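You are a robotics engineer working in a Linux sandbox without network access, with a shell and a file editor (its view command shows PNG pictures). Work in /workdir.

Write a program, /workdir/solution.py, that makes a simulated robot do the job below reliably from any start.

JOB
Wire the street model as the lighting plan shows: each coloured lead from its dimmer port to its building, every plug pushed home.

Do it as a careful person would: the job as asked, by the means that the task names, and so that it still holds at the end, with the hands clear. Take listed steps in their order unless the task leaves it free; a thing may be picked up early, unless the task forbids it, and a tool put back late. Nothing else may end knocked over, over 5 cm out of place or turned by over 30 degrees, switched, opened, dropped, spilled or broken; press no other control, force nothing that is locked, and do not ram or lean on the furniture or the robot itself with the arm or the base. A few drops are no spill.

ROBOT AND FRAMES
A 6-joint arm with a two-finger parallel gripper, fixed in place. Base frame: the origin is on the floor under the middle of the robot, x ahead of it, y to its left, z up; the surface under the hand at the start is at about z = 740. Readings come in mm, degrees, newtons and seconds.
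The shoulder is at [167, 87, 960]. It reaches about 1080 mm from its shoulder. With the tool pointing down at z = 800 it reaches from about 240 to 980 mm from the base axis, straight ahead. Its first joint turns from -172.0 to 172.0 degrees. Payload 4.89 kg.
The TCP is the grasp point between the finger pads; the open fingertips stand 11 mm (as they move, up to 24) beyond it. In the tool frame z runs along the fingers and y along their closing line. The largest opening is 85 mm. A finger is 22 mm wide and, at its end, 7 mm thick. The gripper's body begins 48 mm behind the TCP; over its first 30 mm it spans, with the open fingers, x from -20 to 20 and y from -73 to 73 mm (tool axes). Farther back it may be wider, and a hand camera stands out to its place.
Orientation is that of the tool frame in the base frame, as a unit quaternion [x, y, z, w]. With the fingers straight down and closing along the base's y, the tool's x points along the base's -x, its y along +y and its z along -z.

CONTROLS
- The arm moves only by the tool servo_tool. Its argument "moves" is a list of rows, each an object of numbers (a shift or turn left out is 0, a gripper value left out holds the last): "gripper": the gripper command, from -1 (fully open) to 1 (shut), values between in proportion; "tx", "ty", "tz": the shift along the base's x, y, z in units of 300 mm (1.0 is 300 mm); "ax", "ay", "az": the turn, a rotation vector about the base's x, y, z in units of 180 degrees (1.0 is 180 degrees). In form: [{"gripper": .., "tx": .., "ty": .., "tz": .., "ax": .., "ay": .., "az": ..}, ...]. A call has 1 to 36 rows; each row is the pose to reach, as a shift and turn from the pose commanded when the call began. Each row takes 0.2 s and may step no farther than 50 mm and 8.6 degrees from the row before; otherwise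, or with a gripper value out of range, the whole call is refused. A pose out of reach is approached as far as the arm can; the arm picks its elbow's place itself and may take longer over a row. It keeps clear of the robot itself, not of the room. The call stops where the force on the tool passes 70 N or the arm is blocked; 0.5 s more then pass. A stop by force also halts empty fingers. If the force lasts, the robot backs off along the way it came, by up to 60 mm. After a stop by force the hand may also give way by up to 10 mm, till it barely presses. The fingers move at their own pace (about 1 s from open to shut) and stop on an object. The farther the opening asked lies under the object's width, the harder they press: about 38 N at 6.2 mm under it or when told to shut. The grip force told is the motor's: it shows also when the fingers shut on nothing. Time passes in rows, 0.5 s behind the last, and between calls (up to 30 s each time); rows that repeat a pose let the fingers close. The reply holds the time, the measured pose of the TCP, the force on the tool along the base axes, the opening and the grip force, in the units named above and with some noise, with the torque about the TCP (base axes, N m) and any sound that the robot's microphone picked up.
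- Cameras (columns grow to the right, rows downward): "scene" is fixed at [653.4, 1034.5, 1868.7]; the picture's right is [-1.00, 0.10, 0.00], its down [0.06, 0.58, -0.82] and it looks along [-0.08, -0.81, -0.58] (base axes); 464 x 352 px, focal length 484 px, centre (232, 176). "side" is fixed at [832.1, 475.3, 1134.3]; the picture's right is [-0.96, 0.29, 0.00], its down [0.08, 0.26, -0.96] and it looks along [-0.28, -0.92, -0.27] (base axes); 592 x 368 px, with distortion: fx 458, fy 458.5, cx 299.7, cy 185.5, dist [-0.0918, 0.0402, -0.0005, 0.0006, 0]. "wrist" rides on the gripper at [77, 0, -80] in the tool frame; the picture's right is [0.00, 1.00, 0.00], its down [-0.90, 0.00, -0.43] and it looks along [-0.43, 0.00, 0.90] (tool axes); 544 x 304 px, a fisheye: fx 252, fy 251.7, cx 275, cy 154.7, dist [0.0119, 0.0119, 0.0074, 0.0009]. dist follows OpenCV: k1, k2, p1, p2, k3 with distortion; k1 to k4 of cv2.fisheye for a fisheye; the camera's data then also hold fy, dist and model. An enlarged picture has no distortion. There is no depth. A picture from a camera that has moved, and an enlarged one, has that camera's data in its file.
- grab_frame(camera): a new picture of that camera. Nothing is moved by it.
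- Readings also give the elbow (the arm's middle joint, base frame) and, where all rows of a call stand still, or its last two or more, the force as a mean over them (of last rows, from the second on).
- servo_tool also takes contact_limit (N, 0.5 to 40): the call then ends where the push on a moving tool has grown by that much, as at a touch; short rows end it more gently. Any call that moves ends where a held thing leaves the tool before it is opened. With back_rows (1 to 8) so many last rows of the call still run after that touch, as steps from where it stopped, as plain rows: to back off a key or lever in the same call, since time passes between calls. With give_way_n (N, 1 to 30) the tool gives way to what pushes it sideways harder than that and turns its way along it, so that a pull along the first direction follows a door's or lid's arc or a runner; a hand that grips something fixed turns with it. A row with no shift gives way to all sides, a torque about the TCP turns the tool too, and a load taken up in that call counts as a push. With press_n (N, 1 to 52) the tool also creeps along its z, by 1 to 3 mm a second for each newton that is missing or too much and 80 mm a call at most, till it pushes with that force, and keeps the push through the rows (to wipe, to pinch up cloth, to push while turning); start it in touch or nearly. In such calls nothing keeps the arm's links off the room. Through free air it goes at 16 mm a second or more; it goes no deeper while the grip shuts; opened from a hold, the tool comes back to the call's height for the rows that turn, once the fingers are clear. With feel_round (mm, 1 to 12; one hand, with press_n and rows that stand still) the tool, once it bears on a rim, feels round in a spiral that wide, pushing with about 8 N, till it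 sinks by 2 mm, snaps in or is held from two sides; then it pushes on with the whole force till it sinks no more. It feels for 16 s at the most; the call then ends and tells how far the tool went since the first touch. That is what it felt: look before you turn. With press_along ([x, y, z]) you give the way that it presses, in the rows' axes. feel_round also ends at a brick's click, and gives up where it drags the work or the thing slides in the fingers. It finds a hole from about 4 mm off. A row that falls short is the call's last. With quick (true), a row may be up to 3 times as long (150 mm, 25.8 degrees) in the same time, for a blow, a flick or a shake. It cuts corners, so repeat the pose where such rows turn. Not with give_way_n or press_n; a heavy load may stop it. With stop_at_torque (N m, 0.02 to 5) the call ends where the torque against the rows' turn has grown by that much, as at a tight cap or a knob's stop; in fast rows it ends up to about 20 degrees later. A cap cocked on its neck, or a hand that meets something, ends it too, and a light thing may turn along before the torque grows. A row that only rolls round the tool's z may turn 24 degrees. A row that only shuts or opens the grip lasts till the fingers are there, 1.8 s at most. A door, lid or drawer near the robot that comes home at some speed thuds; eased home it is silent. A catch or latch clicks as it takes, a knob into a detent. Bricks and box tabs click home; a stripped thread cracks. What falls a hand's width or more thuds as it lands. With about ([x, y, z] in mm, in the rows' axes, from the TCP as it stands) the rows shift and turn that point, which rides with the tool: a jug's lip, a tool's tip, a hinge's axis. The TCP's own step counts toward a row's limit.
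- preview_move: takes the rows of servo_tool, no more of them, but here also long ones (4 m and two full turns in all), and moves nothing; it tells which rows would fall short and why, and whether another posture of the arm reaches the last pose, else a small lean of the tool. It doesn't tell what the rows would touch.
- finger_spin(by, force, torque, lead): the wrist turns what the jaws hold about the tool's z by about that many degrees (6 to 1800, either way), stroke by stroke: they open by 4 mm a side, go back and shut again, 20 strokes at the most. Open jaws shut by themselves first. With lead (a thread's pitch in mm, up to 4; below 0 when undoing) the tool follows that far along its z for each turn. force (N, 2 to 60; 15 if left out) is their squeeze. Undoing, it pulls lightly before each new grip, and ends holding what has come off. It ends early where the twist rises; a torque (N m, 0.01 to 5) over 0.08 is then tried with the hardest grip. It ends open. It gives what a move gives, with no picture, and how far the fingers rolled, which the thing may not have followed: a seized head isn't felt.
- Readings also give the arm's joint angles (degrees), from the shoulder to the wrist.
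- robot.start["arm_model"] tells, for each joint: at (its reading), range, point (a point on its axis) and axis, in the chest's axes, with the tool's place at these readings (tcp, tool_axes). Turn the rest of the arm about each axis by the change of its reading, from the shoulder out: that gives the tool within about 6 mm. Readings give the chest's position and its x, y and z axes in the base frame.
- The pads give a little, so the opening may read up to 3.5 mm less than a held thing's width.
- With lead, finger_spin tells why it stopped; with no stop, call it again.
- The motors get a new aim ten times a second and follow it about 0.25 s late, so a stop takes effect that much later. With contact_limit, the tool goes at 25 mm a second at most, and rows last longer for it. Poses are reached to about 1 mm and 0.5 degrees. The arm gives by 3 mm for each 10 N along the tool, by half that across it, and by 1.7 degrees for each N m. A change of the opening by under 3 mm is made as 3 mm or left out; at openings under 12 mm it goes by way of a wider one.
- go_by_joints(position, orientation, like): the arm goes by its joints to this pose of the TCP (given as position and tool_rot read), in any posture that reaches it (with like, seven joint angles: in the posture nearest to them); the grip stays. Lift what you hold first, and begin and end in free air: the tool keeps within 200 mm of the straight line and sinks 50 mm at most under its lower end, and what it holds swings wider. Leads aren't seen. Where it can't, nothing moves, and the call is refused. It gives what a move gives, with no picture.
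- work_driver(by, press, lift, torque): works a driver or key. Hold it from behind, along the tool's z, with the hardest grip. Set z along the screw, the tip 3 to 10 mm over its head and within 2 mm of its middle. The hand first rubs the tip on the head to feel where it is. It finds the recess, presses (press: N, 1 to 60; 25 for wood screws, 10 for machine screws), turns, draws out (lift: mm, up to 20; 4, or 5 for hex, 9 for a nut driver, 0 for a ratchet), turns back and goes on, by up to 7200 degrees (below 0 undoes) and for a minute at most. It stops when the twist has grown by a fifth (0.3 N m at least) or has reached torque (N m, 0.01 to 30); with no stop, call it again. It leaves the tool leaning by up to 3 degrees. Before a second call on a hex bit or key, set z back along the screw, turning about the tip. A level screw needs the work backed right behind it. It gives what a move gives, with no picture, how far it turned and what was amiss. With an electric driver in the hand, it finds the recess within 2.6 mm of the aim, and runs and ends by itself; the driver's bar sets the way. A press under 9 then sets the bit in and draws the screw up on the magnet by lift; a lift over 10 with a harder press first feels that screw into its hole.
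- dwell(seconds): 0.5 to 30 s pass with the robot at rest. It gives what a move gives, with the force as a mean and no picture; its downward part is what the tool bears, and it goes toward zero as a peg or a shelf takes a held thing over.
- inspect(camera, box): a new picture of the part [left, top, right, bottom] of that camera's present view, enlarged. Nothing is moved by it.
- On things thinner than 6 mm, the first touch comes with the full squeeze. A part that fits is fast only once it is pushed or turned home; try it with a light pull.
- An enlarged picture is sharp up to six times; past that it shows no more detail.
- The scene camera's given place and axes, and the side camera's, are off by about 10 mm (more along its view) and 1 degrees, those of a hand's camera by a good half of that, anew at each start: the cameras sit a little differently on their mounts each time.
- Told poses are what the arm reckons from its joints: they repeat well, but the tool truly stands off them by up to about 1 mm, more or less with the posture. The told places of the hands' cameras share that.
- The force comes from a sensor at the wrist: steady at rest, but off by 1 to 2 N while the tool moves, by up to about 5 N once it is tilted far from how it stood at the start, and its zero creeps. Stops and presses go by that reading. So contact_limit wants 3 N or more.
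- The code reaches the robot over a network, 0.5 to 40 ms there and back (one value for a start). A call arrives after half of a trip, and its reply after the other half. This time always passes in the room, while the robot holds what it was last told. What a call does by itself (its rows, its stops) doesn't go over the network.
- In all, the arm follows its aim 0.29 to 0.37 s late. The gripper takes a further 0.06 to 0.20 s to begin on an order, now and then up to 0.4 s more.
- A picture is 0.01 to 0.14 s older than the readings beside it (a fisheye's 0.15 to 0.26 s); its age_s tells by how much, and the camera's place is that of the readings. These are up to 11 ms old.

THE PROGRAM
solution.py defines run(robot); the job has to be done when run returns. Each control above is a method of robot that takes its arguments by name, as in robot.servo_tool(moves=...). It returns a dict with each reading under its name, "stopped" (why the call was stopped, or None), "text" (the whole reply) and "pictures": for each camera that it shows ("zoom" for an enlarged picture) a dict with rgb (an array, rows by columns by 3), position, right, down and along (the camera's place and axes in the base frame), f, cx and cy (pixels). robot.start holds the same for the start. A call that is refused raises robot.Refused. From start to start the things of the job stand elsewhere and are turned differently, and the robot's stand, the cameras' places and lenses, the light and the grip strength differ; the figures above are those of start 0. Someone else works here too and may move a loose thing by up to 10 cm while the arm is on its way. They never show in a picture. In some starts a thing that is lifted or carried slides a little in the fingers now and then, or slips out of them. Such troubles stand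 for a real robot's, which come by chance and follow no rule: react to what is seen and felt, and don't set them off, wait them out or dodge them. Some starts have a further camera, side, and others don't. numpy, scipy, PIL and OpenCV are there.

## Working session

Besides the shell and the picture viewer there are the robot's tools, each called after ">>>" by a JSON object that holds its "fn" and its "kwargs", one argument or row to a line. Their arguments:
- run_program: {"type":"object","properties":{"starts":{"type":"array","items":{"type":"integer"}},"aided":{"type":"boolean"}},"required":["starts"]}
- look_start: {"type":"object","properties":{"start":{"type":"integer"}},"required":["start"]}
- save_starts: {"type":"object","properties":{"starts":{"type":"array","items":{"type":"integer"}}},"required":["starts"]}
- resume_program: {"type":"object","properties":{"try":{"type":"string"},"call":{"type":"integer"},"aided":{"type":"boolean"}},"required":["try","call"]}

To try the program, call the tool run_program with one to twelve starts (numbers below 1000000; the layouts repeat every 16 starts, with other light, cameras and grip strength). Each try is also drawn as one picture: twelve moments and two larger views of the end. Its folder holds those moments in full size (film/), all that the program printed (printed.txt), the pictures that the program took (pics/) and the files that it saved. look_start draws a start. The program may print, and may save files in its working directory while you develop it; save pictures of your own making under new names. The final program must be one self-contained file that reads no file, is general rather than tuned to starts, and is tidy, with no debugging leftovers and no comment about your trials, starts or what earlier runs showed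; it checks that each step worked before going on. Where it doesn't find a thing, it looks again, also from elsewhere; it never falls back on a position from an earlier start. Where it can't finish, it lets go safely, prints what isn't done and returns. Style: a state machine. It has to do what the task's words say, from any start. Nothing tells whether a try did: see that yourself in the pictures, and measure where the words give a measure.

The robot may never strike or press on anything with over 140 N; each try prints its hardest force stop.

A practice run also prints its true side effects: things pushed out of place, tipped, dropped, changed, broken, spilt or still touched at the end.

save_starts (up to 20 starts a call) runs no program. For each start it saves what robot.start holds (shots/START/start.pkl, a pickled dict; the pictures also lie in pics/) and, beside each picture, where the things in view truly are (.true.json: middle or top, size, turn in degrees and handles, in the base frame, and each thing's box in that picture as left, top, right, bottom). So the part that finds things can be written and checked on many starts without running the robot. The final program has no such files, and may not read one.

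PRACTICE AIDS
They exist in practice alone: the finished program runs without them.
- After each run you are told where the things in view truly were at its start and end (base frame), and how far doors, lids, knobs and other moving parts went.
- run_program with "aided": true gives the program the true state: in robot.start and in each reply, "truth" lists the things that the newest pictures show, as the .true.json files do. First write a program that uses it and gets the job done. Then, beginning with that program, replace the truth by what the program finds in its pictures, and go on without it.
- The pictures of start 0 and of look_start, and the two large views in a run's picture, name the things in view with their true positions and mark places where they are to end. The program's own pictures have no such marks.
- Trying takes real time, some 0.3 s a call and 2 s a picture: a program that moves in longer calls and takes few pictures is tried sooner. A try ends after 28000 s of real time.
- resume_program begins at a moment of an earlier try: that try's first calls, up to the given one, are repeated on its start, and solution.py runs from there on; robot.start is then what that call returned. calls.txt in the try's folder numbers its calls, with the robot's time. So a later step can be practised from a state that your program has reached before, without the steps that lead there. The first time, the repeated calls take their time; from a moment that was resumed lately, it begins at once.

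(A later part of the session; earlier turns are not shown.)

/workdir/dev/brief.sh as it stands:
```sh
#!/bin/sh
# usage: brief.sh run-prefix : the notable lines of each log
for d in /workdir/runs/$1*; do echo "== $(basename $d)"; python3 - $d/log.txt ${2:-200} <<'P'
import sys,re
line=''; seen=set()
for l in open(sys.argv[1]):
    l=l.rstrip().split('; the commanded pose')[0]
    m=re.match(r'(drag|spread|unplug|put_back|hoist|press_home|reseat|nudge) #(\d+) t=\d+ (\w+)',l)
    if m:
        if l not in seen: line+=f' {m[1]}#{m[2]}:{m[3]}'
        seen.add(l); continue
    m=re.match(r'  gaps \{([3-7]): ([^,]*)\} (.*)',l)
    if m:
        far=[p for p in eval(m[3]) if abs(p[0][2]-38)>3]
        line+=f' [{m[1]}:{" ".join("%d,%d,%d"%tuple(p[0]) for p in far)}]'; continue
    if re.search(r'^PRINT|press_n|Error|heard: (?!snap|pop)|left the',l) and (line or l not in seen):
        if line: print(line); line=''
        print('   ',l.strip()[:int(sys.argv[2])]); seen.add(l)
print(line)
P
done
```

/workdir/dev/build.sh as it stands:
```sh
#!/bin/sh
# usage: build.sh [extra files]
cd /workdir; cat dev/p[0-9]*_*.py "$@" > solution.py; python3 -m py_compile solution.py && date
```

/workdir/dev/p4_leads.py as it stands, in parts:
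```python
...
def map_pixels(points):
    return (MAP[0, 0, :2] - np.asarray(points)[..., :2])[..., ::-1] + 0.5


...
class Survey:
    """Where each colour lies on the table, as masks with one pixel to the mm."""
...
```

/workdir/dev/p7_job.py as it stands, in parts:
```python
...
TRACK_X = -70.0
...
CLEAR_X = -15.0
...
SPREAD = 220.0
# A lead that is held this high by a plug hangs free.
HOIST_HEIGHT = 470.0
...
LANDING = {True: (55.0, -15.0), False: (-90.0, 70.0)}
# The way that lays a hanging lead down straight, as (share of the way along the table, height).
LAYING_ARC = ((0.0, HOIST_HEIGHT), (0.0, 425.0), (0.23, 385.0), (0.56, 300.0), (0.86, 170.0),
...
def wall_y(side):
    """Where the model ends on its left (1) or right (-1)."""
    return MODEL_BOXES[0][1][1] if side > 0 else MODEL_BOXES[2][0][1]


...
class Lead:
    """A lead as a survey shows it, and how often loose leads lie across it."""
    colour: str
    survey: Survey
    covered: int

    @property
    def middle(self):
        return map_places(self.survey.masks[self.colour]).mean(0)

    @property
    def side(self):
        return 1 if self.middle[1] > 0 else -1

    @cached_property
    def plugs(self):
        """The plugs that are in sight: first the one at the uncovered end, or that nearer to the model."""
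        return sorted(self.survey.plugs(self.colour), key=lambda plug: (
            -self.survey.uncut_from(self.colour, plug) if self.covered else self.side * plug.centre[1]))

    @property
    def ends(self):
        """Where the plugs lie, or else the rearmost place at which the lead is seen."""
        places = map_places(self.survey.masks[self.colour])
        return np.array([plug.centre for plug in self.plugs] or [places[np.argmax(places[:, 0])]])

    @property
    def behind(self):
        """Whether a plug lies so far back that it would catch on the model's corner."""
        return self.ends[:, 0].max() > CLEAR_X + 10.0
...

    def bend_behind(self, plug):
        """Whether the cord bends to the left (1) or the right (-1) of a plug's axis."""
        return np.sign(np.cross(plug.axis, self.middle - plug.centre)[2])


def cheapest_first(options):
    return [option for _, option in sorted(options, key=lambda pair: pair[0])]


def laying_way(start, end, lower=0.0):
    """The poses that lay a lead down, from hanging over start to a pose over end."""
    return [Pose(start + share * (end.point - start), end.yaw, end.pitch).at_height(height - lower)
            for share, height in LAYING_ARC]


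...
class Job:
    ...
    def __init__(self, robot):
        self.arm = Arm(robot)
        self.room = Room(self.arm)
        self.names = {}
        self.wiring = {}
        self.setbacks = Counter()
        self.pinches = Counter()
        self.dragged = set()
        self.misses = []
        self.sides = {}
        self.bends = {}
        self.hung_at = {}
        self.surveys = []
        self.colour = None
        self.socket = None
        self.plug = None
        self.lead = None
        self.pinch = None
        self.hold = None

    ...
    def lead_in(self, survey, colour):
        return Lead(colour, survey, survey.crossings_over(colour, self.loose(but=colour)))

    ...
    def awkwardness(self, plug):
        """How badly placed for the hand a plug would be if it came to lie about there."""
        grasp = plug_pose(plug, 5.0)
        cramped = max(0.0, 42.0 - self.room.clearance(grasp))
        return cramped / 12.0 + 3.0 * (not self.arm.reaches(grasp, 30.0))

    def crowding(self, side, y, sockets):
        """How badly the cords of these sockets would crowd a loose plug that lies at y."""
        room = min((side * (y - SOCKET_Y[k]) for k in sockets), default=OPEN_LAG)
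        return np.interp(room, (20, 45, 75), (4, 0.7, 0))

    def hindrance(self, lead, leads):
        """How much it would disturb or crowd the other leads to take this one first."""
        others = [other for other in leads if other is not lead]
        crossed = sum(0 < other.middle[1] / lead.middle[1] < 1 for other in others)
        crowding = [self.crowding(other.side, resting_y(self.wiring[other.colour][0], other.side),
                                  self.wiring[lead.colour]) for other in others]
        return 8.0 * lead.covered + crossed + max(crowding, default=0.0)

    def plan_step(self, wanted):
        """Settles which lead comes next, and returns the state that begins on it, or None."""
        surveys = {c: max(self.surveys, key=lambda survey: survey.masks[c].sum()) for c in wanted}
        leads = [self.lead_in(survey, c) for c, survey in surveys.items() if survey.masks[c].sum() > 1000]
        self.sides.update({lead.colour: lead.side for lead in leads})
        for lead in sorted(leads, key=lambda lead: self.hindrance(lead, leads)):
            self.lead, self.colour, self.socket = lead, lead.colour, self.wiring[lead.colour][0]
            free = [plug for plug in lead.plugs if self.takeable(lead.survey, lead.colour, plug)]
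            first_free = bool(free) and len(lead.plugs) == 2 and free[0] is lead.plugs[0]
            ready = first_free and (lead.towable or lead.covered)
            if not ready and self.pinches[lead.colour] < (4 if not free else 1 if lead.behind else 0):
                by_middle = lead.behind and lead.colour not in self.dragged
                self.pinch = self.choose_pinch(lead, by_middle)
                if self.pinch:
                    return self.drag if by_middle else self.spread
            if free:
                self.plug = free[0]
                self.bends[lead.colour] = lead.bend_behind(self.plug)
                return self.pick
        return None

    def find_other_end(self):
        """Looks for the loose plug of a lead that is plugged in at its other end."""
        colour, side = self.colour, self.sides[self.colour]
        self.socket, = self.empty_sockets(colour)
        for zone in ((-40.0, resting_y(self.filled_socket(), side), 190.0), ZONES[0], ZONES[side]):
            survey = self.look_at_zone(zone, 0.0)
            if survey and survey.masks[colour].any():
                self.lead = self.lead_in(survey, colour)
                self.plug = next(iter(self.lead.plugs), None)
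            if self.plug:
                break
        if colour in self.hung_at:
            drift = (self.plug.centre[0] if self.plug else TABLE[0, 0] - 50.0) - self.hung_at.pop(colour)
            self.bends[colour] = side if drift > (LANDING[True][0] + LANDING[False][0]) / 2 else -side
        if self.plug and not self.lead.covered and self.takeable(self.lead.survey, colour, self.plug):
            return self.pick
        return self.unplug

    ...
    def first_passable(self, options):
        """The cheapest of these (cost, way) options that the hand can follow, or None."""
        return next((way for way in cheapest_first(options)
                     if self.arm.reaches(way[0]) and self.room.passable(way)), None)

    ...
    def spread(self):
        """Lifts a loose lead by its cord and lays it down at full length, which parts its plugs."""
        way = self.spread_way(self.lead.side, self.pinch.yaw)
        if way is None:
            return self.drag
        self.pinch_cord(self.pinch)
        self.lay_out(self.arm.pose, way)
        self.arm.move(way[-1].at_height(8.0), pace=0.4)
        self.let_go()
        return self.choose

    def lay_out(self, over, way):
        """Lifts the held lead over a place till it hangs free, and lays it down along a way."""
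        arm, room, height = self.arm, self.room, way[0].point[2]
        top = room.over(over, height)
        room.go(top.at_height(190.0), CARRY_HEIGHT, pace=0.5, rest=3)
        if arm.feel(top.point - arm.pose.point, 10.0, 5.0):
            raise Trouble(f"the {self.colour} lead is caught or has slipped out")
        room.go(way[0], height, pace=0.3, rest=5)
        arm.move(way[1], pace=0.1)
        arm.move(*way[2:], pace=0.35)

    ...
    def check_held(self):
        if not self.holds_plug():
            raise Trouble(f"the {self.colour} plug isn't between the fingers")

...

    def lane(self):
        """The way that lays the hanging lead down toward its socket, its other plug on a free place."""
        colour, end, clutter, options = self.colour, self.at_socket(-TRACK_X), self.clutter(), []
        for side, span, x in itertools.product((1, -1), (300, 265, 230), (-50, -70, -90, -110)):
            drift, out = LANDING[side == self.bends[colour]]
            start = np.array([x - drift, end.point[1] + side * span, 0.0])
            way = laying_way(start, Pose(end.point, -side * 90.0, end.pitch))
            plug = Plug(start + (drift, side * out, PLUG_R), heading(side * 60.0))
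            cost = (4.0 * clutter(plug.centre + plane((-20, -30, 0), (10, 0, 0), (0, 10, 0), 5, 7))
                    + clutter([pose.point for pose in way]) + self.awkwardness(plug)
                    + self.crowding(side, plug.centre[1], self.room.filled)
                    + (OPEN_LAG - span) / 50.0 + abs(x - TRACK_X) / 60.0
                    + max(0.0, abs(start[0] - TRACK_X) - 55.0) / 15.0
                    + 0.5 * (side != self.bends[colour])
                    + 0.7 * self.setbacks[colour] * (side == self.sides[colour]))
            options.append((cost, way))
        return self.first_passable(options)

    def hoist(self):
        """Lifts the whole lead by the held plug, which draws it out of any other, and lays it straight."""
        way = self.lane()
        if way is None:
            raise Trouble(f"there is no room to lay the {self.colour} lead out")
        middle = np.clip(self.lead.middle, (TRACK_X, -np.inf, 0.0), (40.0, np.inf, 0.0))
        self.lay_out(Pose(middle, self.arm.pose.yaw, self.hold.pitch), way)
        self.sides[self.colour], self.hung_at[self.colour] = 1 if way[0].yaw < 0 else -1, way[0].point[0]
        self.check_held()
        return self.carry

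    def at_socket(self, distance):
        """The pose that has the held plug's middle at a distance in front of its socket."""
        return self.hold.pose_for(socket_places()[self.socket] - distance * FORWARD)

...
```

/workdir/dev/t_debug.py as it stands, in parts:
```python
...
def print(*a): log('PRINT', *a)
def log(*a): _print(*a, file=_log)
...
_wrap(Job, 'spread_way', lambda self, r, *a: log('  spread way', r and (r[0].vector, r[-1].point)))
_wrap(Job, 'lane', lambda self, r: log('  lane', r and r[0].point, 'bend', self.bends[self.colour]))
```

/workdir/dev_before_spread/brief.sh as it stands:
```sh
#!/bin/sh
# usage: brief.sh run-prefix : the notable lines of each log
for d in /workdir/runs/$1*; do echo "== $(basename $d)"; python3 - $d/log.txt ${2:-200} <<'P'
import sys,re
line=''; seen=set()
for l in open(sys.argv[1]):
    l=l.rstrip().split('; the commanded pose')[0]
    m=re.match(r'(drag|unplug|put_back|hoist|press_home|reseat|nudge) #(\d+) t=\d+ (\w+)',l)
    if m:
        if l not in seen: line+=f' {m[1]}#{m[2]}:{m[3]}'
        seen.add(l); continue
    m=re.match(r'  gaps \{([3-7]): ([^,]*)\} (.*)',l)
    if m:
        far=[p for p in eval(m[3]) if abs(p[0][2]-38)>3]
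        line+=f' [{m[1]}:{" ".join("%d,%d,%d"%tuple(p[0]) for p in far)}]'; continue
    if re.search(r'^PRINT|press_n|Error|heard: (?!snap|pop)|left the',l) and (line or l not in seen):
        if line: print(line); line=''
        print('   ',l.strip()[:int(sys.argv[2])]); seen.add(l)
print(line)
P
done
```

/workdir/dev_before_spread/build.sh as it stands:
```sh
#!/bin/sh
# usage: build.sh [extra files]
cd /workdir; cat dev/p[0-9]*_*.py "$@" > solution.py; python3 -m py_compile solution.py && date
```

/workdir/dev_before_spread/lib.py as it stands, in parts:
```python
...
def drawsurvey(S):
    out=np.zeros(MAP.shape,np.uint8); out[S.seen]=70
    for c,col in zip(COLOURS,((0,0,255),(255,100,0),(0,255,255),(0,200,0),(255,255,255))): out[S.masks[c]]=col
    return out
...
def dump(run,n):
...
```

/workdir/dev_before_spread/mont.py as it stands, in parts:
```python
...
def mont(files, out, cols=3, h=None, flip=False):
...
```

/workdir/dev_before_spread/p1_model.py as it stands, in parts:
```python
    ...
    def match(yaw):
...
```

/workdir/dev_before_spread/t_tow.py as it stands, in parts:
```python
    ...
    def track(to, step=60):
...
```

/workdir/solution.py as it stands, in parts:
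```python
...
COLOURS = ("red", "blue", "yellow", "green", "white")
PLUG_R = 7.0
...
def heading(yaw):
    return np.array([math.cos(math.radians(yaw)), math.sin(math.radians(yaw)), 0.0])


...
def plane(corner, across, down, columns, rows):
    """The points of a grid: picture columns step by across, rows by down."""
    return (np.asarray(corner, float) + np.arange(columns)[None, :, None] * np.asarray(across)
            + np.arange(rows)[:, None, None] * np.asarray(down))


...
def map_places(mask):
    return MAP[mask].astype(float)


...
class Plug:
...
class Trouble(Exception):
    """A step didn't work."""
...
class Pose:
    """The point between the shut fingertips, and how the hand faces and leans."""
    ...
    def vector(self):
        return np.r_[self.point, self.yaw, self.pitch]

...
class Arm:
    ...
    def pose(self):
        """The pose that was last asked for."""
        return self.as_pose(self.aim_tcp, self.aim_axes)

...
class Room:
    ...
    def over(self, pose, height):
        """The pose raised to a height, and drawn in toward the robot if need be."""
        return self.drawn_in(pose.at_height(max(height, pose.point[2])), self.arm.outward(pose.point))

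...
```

```bash
cd /workdir; dev/brief.sh 035_start128 150; dev/brief.sh 035_start135 150; dev/brief.sh 035_start141 150 | cut -c1-900; python3 - <<'E'
import glob,re,collections
T=collections.defaultdict(list)
for f in sorted(glob.glob('/workdir/runs/035_*/log.txt')):
    head=''
    for l in open(f):
        if l.startswith('EXP spreads'): sp=l.split()[2]
        if l.startswith('EXP lead'): w=l.split(); bend=float(w[4]); sy=float(w[7]); print(f.split('/')[-2][-3:],w[2],'spreads',sp,'bend',bend,'y',sy,end=' | ')
        m=re.match(r'EXP (\(.*?\)) laid (.*) end (.*) (True|False|None)',l)
        if m:
            v=eval(m[1]); b=eval(m[3])
            T[v].append('      ?       ' if not b else f"{b[0][0]:4.0f},{v[0]*(b[0][1]-sy):3.0f},{b[0][2]:2.0f}{'+' if m[4]=='True' else '-'}{'s' if bend==v[0] else 'o'}")
        m=re.match(r'EXP (\(.*?\)) (unreachable|trouble)',l)
        if m: T[eval(m[1])].append(m[2][:5].center(13))
print()
for v in sorted(T): print(str(v).ljust(14),' '.join(T[v]))
E
```

```text
== 035_start128
 drag#32:blue drag#51:green [3:-107,-235,7]
    PRINT pick: the fingers met something over the green plug
 hoist#181:green
    #183 {'contact_limit': 5.0} [-70.  399.7 470. ] F [-0.1  1.  -0.8] gap 14.0 ['heard: thud, thud, thud']
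 [6:6,-349,7] drag#240:yellow hoist#269:yellow [5:] unplug#300:yellow hoist#306:yellow [5:] [7:-103,-373,7]
    PRINT no way to take the blue lead
    PRINT not done: 2 of the blue lead's plugs aren't in

== 035_start135
 drag#32:red [3:-122,-246,7] drag#115:green drag#134:blue [4:-72,392,8] unplug#179:blue hoist#185:blue [4:-186,41,-287] unplug#219:blue hoist#225:blue [4:-96,352,14]
    #264 {'press_n': 40.0, 'feel_round': 5.0} [ -15.6 -125.6   24.8] F [-3.7  1.8  1.6] gap 13.5 ['the tool went since the first touch: [8.4, -5.7, -5.3]'
    PRINT plug_in: the blue plug didn't go home
 put_back#266:blue spread#308:green drag#308:green [6:-81,294,7] drag#383:yellow [5:-50,-303,7] drag#456:white spread#470:white
== 035_start141
 drag#32:red [3:4,-293,9]
    PRINT pick: the fingers met something over the red plug
 unplug#90:red hoist#96:red [3:-186,54,-299] unplug#130:red hoist#136:red [3:-156,421,6] [6:-127,266,6] drag#256:blue [4:-78,342,6] hoist#343:white [7:-47,195,13] unplug#368:white hoist#374:white
    PRINT hoist: the white lead is caught or has slipped out
 put_back#376:white hoist#401:white
    #415 {'press_n': 40.0, 'feel_round': 5.0} [-18.3 -72.8  27.8] F [-4.4 -1.7 -1.4] gap 14.1 ['the tool went since the first touch: [-0.3, -0.2, -0.3]', 
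    PRINT plug_in: the white plug didn't go home
 put_back#417:white drag#426:white hoist#450:white [7:-40,-413,8]
129 red spreads 0 bend -1.0 y 72.0 | 130 white spreads 1 bend -1.0 y -72.0 | 131 blue spreads 0 bend 1.0 y 36.0 | 132 red spreads 0 bend -1.0 y 72.0 | 133 white spreads 0 bend -1.0 y -72.0 | 134 white spreads 2 bend 1.0 y -72.0 | 135 white spreads 1 bend -1.0 y -72.0 | 136 white spreads 0 bend -1.0 y -72.0 | 141 yellow spreads 0 bend 1.0 y 0.0 | 142 white spreads 0 bend -1.0 y -72.0 | 143 red spreads 0 bend -1.0 y 72.0 | 
(-1, 0, 300)   -137,231,13+s   84,154, 7-s   13,346,14+o  -84,243,47+s -123,286, 7+s  111,154, 7-o   80,151, 7-s  -82,290, 7+s  -40,368, 6+o -101,244,12+s -112,234, 9+s
(-1, 0, 420)   -116,322,13+s   64,154, 7-s -121,362,13+o -106,333,13+s  -85,352,13+s     unrea       86,153, 7-s     unrea     -118,349, 6+o  -64,324,12+s  -98,321,13+s
(-1, 45, 300)   -87,305,13+s  155,134, 7-s  -85,367,13+o  -96,353, 7+s  -60,309,13+s  -63,351, 7+o  132,148, 7-s  -44,323,13+s  -78,370,12+o -102,247,12+s  -83,305,13+s
(-1, 45, 420)  -133,326,13+s  155,134, 7-s -127,363,13+o  -87,303,13+s  -87,323,13+s     unrea      168, 86, 7-s     unrea     -119, 26,-249-o  -89,287,12+s     unrea    
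(-1, 90, 300)   -74,364,14+s  155,133, 7-s -192,162,-232-o  -51,305,13-s  -33,312,13+s  144,192, 7-o  162, 88, 7-s  -44,323,13+s -168,360,13+o   -7,300,12+s  -40,308,13-s
(-1, 90, 420)   -98,318,13+s  171, 98, 7-s -140,355,13+o  -63,315,13+s  -79,340,13+s     unrea         unrea         unrea     -153,360,13+o  -76,264,12+s  -60,319,13+s
(1, 0, 300)        unrea      -77,249,50-o  -72,341,13+s -119,272, 7+o  -58,366,14+o  -82,246,54+s -148,227, 7+o -129,236, 7+o  -89,224, 6+s  -69,246,39-o     unrea    
(1, 0, 420)        unrea       16,369,14-o     unrea      -97,362,14+o  -83,388, 7+o -154,182,-218-s   18,357,12-o     unrea      -83,357,12+s  -56,372,13+o     unrea    
(1, 45, 300)       unrea     -103,342,13+o  -43,335,13+s -113,374,13+o  -32,378,14-o   30,359,14-s   26,359,13-o -193,-50,-290-o  -92,275, 6+s     troub         unrea    
(1, 45, 420)       unrea         unrea         unrea         unrea     -194, 89,-279-o  -71,311,13-s     unrea         unrea      -94,328,12+s -118,373,13+o     unrea    
(1, 90, 300)       unrea     -153,242, 7-o  -28,317,13+s -166,378, 7+o  -49,360,15-o  -94,308, 7-s     unrea     -147,383,13+o  -28,316,12-s  -72,306,51+o     unrea    
(1, 90, 420)       unrea         unrea         unrea         unrea     -118,368, 7+o   32,355,12-s     unrea         unrea      -40,322,12-s -105,391, 6+o     unrea    
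```

```bash
cd /workdir && cat > dev/x_story.py <<'E'
import sys; sys.path.insert(0,'dev'); from lib import *
import re
# usage: run out cols n1 n2 ... : maps of these dumps
run,out,cols=sys.argv[1],sys.argv[2],int(sys.argv[3]); ims=[]
for n in map(int,sys.argv[4:]):
    d=dump(run,n); S=Survey(d['views'],d['screens']); im=drawsurvey(S)
    e=map_pixels(np.array([(-170,-650,0),(-170,650,0)])).astype(int); cv2.line(im,tuple(e[0]),tuple(e[1]),(160,160,160),1)
    y=np.mean([v.place[1] for v in d['views']]); c=int(np.clip(660-y,280,1040))
    im=im[40:,c-280:c+280].copy(); cv2.putText(im,f'd{n}',(5,20),0,0.7,(255,255,255),2); ims.append(im)
mont(ims,out,cols,400)
E
grep -v "^    #.*contact_limit\|eased\|inhand\|hindrance" runs/035_start128/log.txt | cut -c1-200 | sed -n '3,62p'
```

```text
read_plan #20 t=42 None None at [  -9. -160.  147.   30.   14.] gap 85.0
choose #22 t=46 None None at [  4.  -0. 421.  -0.  40.] gap 85.0
  survey d1 4 {'red': [([50.0, -338.0], -12), ([39.0, -381.0], -12)], 'yellow': [([148.0, -267.0], -24), ([131.0, -307.0], -24)], 'white': [([73.0, -520.0], 20), ([59.0, -479.0], 20)]}
  survey d2 4 {'blue': [([156.0, 293.0], 32)], 'green': []}
drag #32 t=58 blue 4 at [-15. 430. 417.   0.  -1.] gap 24.8
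  survey d3 1 {'blue': [], 'green': []}
  dragged [ -7.  312.    0.  313.1   0. ] hand [-190.   392.   110.   -55.2    0. ]
choose #41 t=81 blue 4 at [-190.  392.  110.  -55.    0.] gap 25.5
  survey d4 4 {'blue': [([-13.0, 306.0], 28), ([-37.0, 350.0], 12)], 'green': []}
  survey d5 4 {'red': [([50.0, -338.0], -12), ([39.0, -381.0], -12)], 'yellow': [([148.0, -267.0], -24), ([131.0, -307.0], -24)], 'white': [([74.0, -520.0], 20), ([59.0, -479.0], 20)]}
drag #51 t=91 green 6 at [ -15. -400.  417.    0.   -1.] gap 25.2
  survey d6 1 {'blue': [([-38.0, 351.0], 12), ([-13.0, 306.0], 28)], 'green': [], 'white': []}
  dragged [  6.  345.    0.   98.7   0. ] hand [-270.   432.   110.    78.2    0. ]
choose #60 t=118 green 6 at [-270.  432.  110.   78.    0.] gap 25.5
  survey d7 4 {'blue': [([-29.0, 305.0], 32), ([-42.0, 358.0], 12)], 'green': [([-71.0, 341.0], -16), ([-50.0, 433.0], -12)]}
  survey d8 4 {'red': [([50.0, -338.0], -12), ([39.0, -381.0], -12)], 'yellow': [([148.0, -267.0], -24), ([131.0, -308.0], -24)], 'white': [([73.0, -520.0], 20), ([58.0, -479.0], 20)]}
pick #70 t=130 red 3 at [ -15. -400.  417.    0.   -1.] gap 25.5
  survey d9 1 {'red': [([39.0, -382.0], -16), ([51.0, -340.0], -16)], 'yellow': [([114.0, -300.0], -24)]}
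  survey d10 1 {'red': [([40.0, -382.0], -16), ([51.0, -339.0], -16)], 'yellow': []}
  fit (array([  49. , -339.1,    7. ]), -14.3, 0.0) truth [([49.0, -339.0, 7.0], -14, 90), ([39.0, -381.0, 7.0], -14, 90)]
tow #80 t=151 red 3 at [  47. -338.   95.  -14.    5.] gap 14.0
carry #81 t=154 red 3 at [-120. -337.   95.    0.    5.] gap 14.0
plug_in #83 t=163 red 3 at [-41.  72.  33.   0.   5.] gap 13.6
withdraw #91 t=175 red 3 at [-17.  71.  33.   0.   5.] gap 13.6
  gaps {3: 0.0} [([-14.0, 72.0, 38.0], 0, 90), ([-107.0, -235.0, 7.0], -63, 90)]
choose #95 t=180 red 3 at [  1.  72. 210.   0. -11.] gap 25.2
find_other_end #95 t=180 red 3 at [  1.  72. 210.   0. -11.] gap 25.2
  survey d11 1 {'red': [([-108.0, -236.0], -64)]}
pick #97 t=184 red 1 at [ -74. -228.  301.    0.   -1.] gap 25.2
  survey d12 1 {'red': [([-108.0, -237.0], -64)]}
  survey d13 1 {'red': [([-107.0, -237.0], -64)]}
  fit (array([-108.1, -235.1,    7. ]), -63.3, 0.0) truth [([-14.0, 72.0, 38.0], 0, 90), ([-107.0, -235.0, 7.0], -63, 90)]
carry #107 t=205 red 1 at [-109. -232.   95.  -63.    5.] gap 14.0
plug_in #109 t=213 red 1 at [-41. 185.  33.   0.   5.] gap 14.0
withdraw #117 t=225 red 1 at [-17. 184.  33.   0.   5.] gap 14.0
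  gaps {1: -0.25} [([-14.0, 72.0, 38.0], 0, 90), ([-14.0, 185.0, 38.0], 0, 90)]
choose #121 t=231 red 1 at [  1. 185. 210.   0. -11.] gap 25.2
  survey d14 4 {'blue': [([-29.0, 305.0], 32), ([-41.0, 359.0], 12)], 'green': [([-70.0, 342.0], -12), ([-49.0, 433.0], -12)]}
  survey d15 4 {'yellow': [([148.0, -267.0], -24), ([132.0, -308.0], -24)], 'white': [([74.0, -520.0], 20), ([59.0, -479.0], 20)]}
pick #131 t=242 green 6 at [ -15. -400.  417.    0.   -1.] gap 25.2
  survey d16 1 {'blue': [([-29.0, 305.0], 32), ([-41.0, 359.0], 12)], 'green': [([-70.0, 341.0], -12)]}
  survey d17 1 {'blue': [([-29.0, 305.0], 32), ([-41.0, 359.0], 12)], 'green': [([-69.0, 340.0], -16)]}
  fit (array([-71.9, 340.9,   7. ]), -13.6, 0.0) truth [([-51.0, 433.0, 7.0], -12, 90), ([-73.0, 341.0, 7.0], -13, 90)]
PRINT pick: the fingers met something over the green plug
withdraw #139 t=261 green 6 at [-75. 342.  11. -14.   0.] gap 25.2
choose #141 t=265 green 6 at [-75. 342. 110. -14.   0.] gap 25.2
  survey d18 4 {'blue': [([-29.0, 305.0], 32), ([-41.0, 359.0], 12)], 'green': [([-71.0, 341.0], -16), ([-50.0, 433.0], -12)]}
  survey d19 4 {'yellow': [([149.0, -267.0], -24), ([131.0, -307.0], -24)], 'white': [([74.0, -520.0], 20), ([58.0, -479.0], 20)]}
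pick #151 t=276 green 6 at [ -15. -400.  417.    0.   -1.] gap 25.2
  survey d20 1 {'blue': [([-29.0, 305.0], 32), ([-41.0, 359.0], 12)], 'green': [([-70.0, 340.0], -12)]}
  survey d21 1 {'blue': [([-27.0, 307.0], 32), ([-39.0, 360.0], 12)], 'green': [([-69.0, 341.0], -12)]}
  fit (array([-72.7, 340.8,   7. ]), -13.4, 0.0) truth [([-51.0, 433.0, 7.0], -12, 90), ([-73.0, 341.0, 7.0], -13, 90)]
PRINT pick: the fingers met something over the green plug
withdraw #159 t=295 green 6 at [-76. 342.  10. -13.   0.] gap 25.2
choose #161 t=299 green 6 at [-76. 342. 110. -13.   0.] gap 25.2
  survey d22 4 {'blue': [([-41.0, 361.0], 16), ([-29.0, 305.0], 32)], 'green': [([-71.0, 341.0], -16), ([-50.0, 433.0], -12)]}
  survey d23 4 {'yellow': [([148.0, -267.0], -24), ([131.0, -307.0], -24)], 'white': [([73.0, -520.0], 20), ([58.0, -479.0], 20)]}
pick #171 t=310 green 6 at [ -15. -400.  417.    0.   -1.] gap 25.2
  survey d24 1 {'blue': [], 'green': [([-49.0, 433.0], -12)]}
  survey d25 1 {'blue': [([-42.0, 363.0], 20)], 'green': [([-49.0, 434.0], -12)]}
```

```bash
cd /workdir && python3 dev/x_story.py 035_start128 /tmp/m1.png 4 2 4 7 14 && python3 - <<'E'
import sys; sys.path.insert(0,'/workdir/dev'); from lib import *
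ims=[bgr(dump('035_start128',n)['views'][0].rgb) for n in (3,6,16,24)]
mont(ims,'/tmp/m2.png',4,386)
a,b=cv2.imread('/tmp/m1.png'),cv2.imread('/tmp/m2.png'); W=max(a.shape[1],b.shape[1])
cv2.imwrite('/tmp/m1.png',np.vstack([np.pad(i,((0,0),(0,W-i.shape[1]),(0,0))) for i in (a,b)]))
E
```

```text
(no output)
```

View /tmp/m1.png

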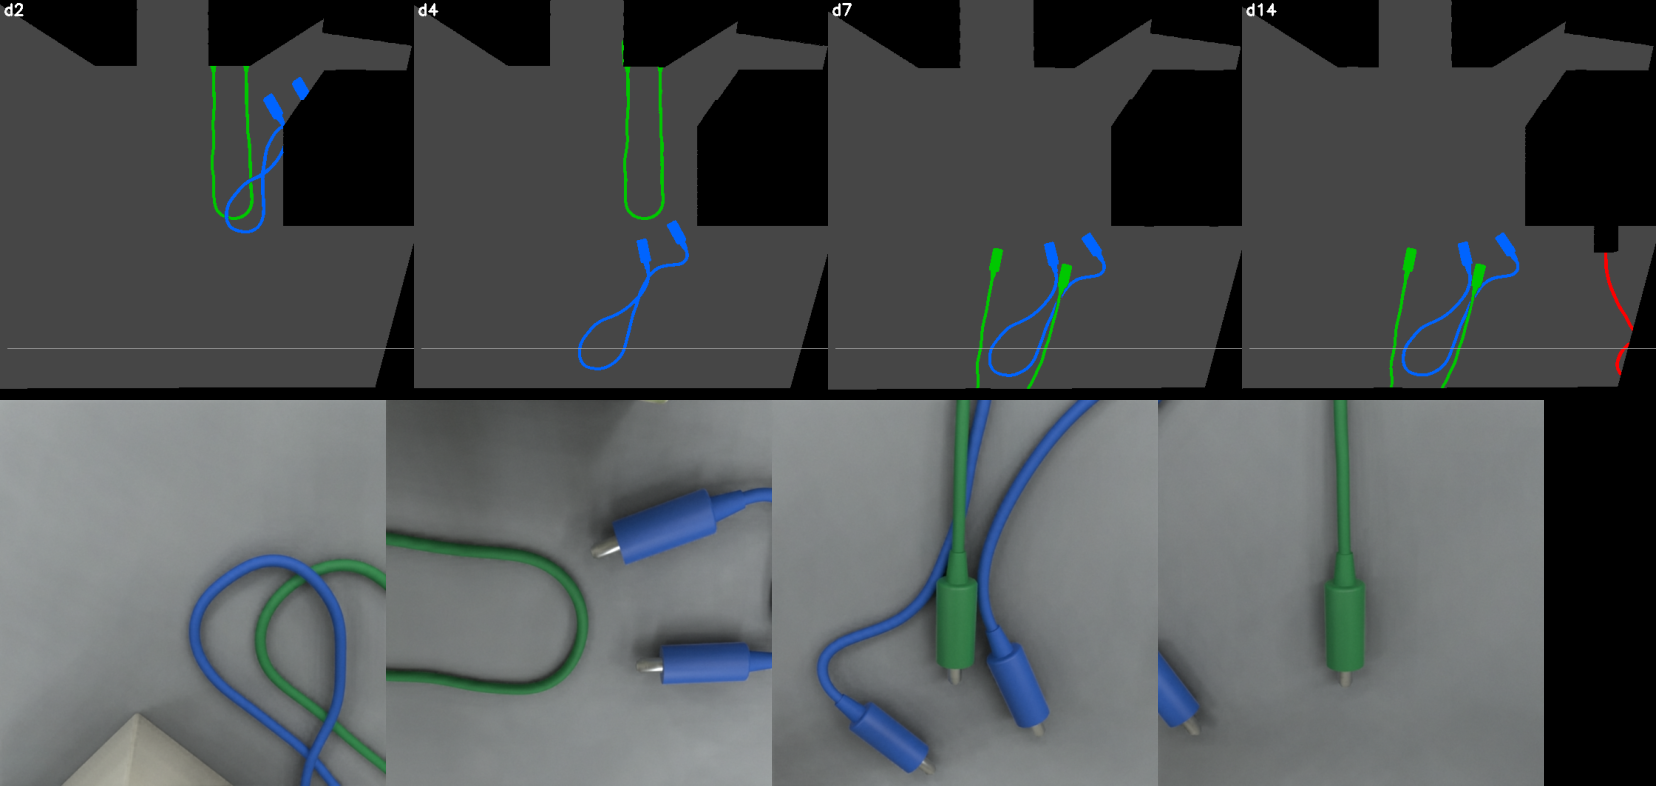

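```bash
cd /workdir && python3 - <<'E'
def sub(f,a,b):
    s=open(f).read(); assert s.count(a)==1,(f,a,s.count(a)); open(f,'w').write(s.replace(a,b))
def between(f,a,b,new):
    s=open(f).read(); i=s.index(a); j=s.index(b,i); open(f,'w').write(s[:i]+new+s[j:])
f='dev/p7_job.py'
between(f,'# A lead that is held this high by a plug hangs free.','# The way that lays a hanging','''# A lead that is held this high by a plug hangs free, its other plug so far behind the hand.
HOIST_HEIGHT = 470.0
HANG = 47.0
# Beside the model it is lifted this far back, so that a lead that it takes along stays on the table.
HOIST_X = 40.0
# The lanes to lay it down in, the steadiest first: how far the hand is turned along the lane, and how
# far to the side of the socket the other plug comes down. The cord draws that plug in to LAID_LAG.
LANES = ((0, 420), (0, 375), (45, 375), (45, 330), (90, 345), (45, 290), (90, 290))
LAID_LAG = 345.0
''')
sub(f,'''    @property
    def middle(self):
        return map_places(self.survey.masks[self.colour]).mean(0)
''','''    @cached_property
    def places(self):
        return map_places(self.survey.masks[self.colour])

    @property
    def middle(self):
        return self.places.mean(0)
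''')
sub(f,'''        places = map_places(self.survey.masks[self.colour])
        return np.array([plug.centre for plug in self.plugs] or [places[np.argmax(places[:, 0])]])
''','''        return np.array([plug.centre for plug in self.plugs] or [self.places[np.argmax(self.places[:, 0])]])
''')
between(f,'    def bend_behind(self, plug):','\n\ndef cheapest_first','''    def sweeps(self, other):
        """How much this lead would be drawn over another, on its way forward and along the track."""
        (x, y, _), (own_x, own_y, _) = other.places.T, self.middle
        in_front = (x < own_x) & (abs(y - own_y) < 50.0)
        on_track = (x < CLEAR_X) & (y * own_y > 0) & (abs(y) < abs(own_y))
        return 0.9 * min(in_front.sum() / 400.0, 1.0) + min(on_track.sum() / 200.0, 1.0)
''')
sub(f,'''        self.bends = {}
        self.hung_at = {}
''','''        self.lanes = Counter()
''')
sub(f,'''        crossed = sum(0 < other.middle[1] / lead.middle[1] < 1 for other in others)
''','')
sub(f,'''        return 8.0 * lead.covered + crossed + max(crowding, default=0.0)
''','''        return (8.0 * lead.covered + sum(map(lead.sweeps, others)) + max(crowding, default=0.0)
                - 2.0 * (lead.colour in self.dragged))
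''')
sub(f,'''                self.bends[lead.colour] = lead.bend_behind(self.plug)
''','')
between(f,'        if colour in self.hung_at:','        if self.plug and not self.lead.covered','')
sub(f,"        self.lay_out(self.arm.pose, way)\n","        self.lay_out(way)\n")
sub(f,'''    def lay_out(self, over, way):
        """Lifts the held lead over a place till it hangs free, and lays it down along a way."""
        arm, room, height = self.arm, self.room, way[0].point[2]
        top = room.over(over, height)
''','''    def lay_out(self, way):
        """Lifts the held lead till it hangs free, and lays it down along a way."""
        arm, room, height = self.arm, self.room, way[0].point[2]
        side, x, y = self.lead.side, TRACK_X, self.lead.middle[1]
        if side * (arm.pose.point[1] - wall_y(side)) > 0.0:
            x, y = HOIST_X, side * max(side * y, side * wall_y(side) + 70.0)
        top = room.over(Pose(np.array([x, y, 0.0]), arm.pose.yaw, way[0].pitch), height)
''')
between(f,'    def lane(self):','    def at_socket','''    def lane(self):
        """The way that lays the hanging lead down toward its socket, its other plug on a free place.

        Lanes that the lead has been laid in before come last.
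        """
        colour, end, clutter, options = self.colour, self.at_socket(-TRACK_X), self.clutter(), []
        for side, (rank, (turned, span)), x in itertools.product((1, -1), enumerate(LANES), (-95, -70, -120)):
            yaw, y = -side * turned, end.point[1]
            start = np.array([x, y + side * span, 0.0]) + HANG * heading(yaw)
            way = laying_way(start, Pose(end.point, yaw, end.pitch))
            plug = Plug(np.array([x, y + side * min(span - 10.0, LAID_LAG), PLUG_R]), heading(side * 60.0))
            cost = (4.0 * clutter(plug.centre + plane((-20, -30, 0), (10, 0, 0), (0, 10, 0), 5, 7))
                    + 2.0 * clutter(np.linspace(plug.centre, (x, y + side * span, 0.0), 5))
                    + clutter([pose.point for pose in way]) + self.awkwardness(plug)
                    + self.crowding(side, plug.centre[1], self.room.filled)
                    + 0.2 * rank + abs(x + 95.0) / 60.0
                    + 0.7 * self.lanes[colour, side] + 1.2 * self.lanes[colour, side, yaw])
            options.append((cost, way))
        return self.first_passable(options)

    def hoist(self):
        """Lifts the whole lead by the held plug, which draws it out of any other, and lays it straight."""
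        colour, way = self.colour, self.lane()
        if way is None:
            raise Trouble(f"there is no room to lay the {colour} lead out")
        self.lay_out(way)
        self.sides[colour] = side = 1 if way[0].point[1] > way[-1].point[1] else -1
        self.lanes.update([(colour, side), (colour, side, way[0].yaw)])
        self.check_held()
        return self.carry

''')
sub('dev/t_debug.py',"log('  lane', r and r[0].point, 'bend', self.bends[self.colour])","log('  lane', r and r[0].vector.round())")
E
python3 - <<'E'
import re
s=open('/workdir/dev/brief.sh').read()
s=s.replace("""    m=re.match(r'  gaps""","""    m=re.match(r'  lane \\[(.*)\\]',l)
    if m:
        w=m[1].split(); line+=f'({w[1]}{w[3]})'; continue
    m=re.match(r'  gaps""",1)
open('/workdir/dev/brief.sh','w').write(s)
E
dev/build.sh && awk 'length>110' solution.py; python3 -m pyflakes solution.py 2>/dev/null; cat > dev/x_order.py <<'E'
import sys; sys.path.insert(0,'dev'); from lib import *
# the first step and the ranking in each layout, from recorded first surveys
for s in range(16):
    rs=sorted(r for r in glob.glob('runs/0[23]*_start*') if int(r.split('start')[1])%16==s and glob.glob(r+'/d002_survey.pkl') and not re.search('03[34]_',r)) if (re:=__import__('re')) else 0
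    r=os.path.basename(rs[-1]); D=[dump(r,n) for n in (1,2)]
    job=D[0]['job']; job.room.filled={}; job.surveys=[Survey(d['views'],d['screens']) for d in D]
    sv={c:max(job.surveys,key=lambda v:v.masks[c].sum()) for c in COLOURS}
    leads=[job.lead_in(v,c) for c,v in sv.items()]
    out=f'{s:2d} '; 
    while leads:
        l=min(leads,key=lambda l:job.hindrance(l,leads)); out+=f' {l.colour}({job.hindrance(l,leads):.1f})'
        job.room.filled.update({k:l.colour for k in job.wiring[l.colour]})
        leads=[job.lead_in(o.survey,o.colour) for o in leads if o is not l]
    print(out)
E
python3 dev/x_order.py
```

```text
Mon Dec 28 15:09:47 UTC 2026
 0  blue(0.9) green(1.0) yellow(0.9) red(0.0) white(0.0)
 1  blue(0.0) green(1.0) yellow(0.0) white(0.0) red(0.0)
 2  blue(0.0) green(1.0) yellow(0.0) red(0.0) white(0.0)
 3  white(1.3) red(1.9) yellow(3.9) green(9.9) blue(0.0)
 4  green(1.9) blue(0.0) yellow(0.0) white(8.9) red(0.0)
 5  blue(0.0) green(1.0) yellow(0.0) white(0.0) red(0.0)
 6  blue(0.0) green(1.0) red(1.3) yellow(0.0) white(0.0)
 7  white(1.0) red(1.0) green(0.9) blue(0.0) yellow(0.0)
 8  white(0.0) blue(0.1) green(1.0) yellow(0.9) red(0.0)
 9  blue(0.0) green(1.0) red(1.9) yellow(0.0) white(0.0)
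10  blue(0.0) red(0.9) green(0.0) yellow(0.0) white(0.0)
11  blue(0.0) green(1.0) yellow(0.4) red(0.0) white(0.0)
12  blue(0.1) green(1.0) yellow(0.0) red(0.1) white(0.0)
13  red(1.8) green(1.8) blue(0.0) white(9.5) yellow(0.0)
14  blue(0.0) green(1.0) white(2.0) red(1.9) yellow(0.0)
15  blue(0.0) green(1.0) white(2.0) yellow(8.9) red(0.0)
```

```bash
cd /workdir && python3 - <<'E'
def sub(f,a,b):
    s=open(f).read(); assert s.count(a)==1,(f,a,s.count(a)); open(f,'w').write(s.replace(a,b))
f='dev/p7_job.py'
s=open(f).read(); i=s.index('\n    def sweeps(self, other):'); j=s.index('\n\ndef cheapest_first',i); open(f,'w').write(s[:i]+s[j:])
sub(f,'''        """How much it would disturb or crowd the other leads to take this one first."""
        others = [other for other in leads if other is not lead]
''','''        """How much it would disturb or crowd the other leads to take this one first.

        A lead that has been drawn forward lies in the way of the others, and so goes before them.
        """
        others = [other for other in leads if other is not lead]
        crossed = sum(0 < other.middle[1] / lead.middle[1] < 1 for other in others)
''')
sub(f,'''        return (8.0 * lead.covered + sum(map(lead.sweeps, others)) + max(crowding, default=0.0)
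                - 2.0 * (lead.colour in self.dragged))
''','''        return 8.0 * lead.covered + crossed + max(crowding, default=0.0) - 2.5 * (lead.colour in self.dragged)
''')
E
grep -n "def towable" -B3 -A12 dev/p7_job.py; dev/build.sh && awk 'length>110' solution.py; python3 dev/x_order.py; dev/build.sh dev/t_debug.py
```

```text
88-        return self.ends[:, 0].max() > CLEAR_X + 10.0
89-
90-    @property
91:    def towable(self):
92-        """Whether the lead will follow its inner plug along the table and leave the other within reach."""
93-        return (not self.covered and len(self.plugs) == 2
94-                and all(plug.centre[0] < FARTHEST_X and plug.axis[0] > 0.3 for plug in self.plugs))
95-
96-
97-def cheapest_first(options):
98-    return [option for _, option in sorted(options, key=lambda pair: pair[0])]
99-
100-
101-def laying_way(start, end, lower=0.0):
102-    """The poses that lay a lead down, from hanging over start to a pose over end."""
103-    return [Pose(start + share * (end.point - start), end.yaw, end.pitch).at_height(height - lower)
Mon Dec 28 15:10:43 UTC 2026
 0  blue(0.0) green(1.0) yellow(0.0) red(0.0) white(0.0)
 1  blue(0.0) green(1.0) yellow(0.0) white(0.0) red(0.0)
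 2  blue(0.0) green(1.0) yellow(0.0) red(0.0) white(0.0)
 3  red(1.0) white(1.0) yellow(3.9) green(9.0) blue(0.0)
 4  green(1.0) blue(0.0) yellow(0.0) white(9.0) red(0.0)
 5  blue(0.0) green(1.0) yellow(0.0) red(0.0) white(0.0)
 6  blue(0.0) green(1.0) yellow(0.0) red(0.0) white(0.0)
 7  red(1.0) green(1.0) blue(0.0) yellow(0.0) white(0.0)
 8  blue(0.0) green(1.0) yellow(0.0) red(0.0) white(0.0)
 9  blue(0.0) green(1.0) red(1.0) yellow(0.0) white(0.0)
10  red(0.0) blue(0.0) green(0.0) yellow(0.0) white(0.0)
11  blue(0.0) green(1.0) yellow(0.0) red(0.0) white(0.0)
12  blue(0.0) green(1.0) yellow(0.0) red(0.0) white(0.0)
13  red(0.0) green(1.0) blue(0.0) white(9.0) yellow(0.0)
14  blue(0.0) green(1.0) red(1.0) yellow(0.0) white(0.0)
15  blue(0.0) green(1.0) white(2.0) yellow(8.0) red(0.0)
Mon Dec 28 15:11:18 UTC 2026
```

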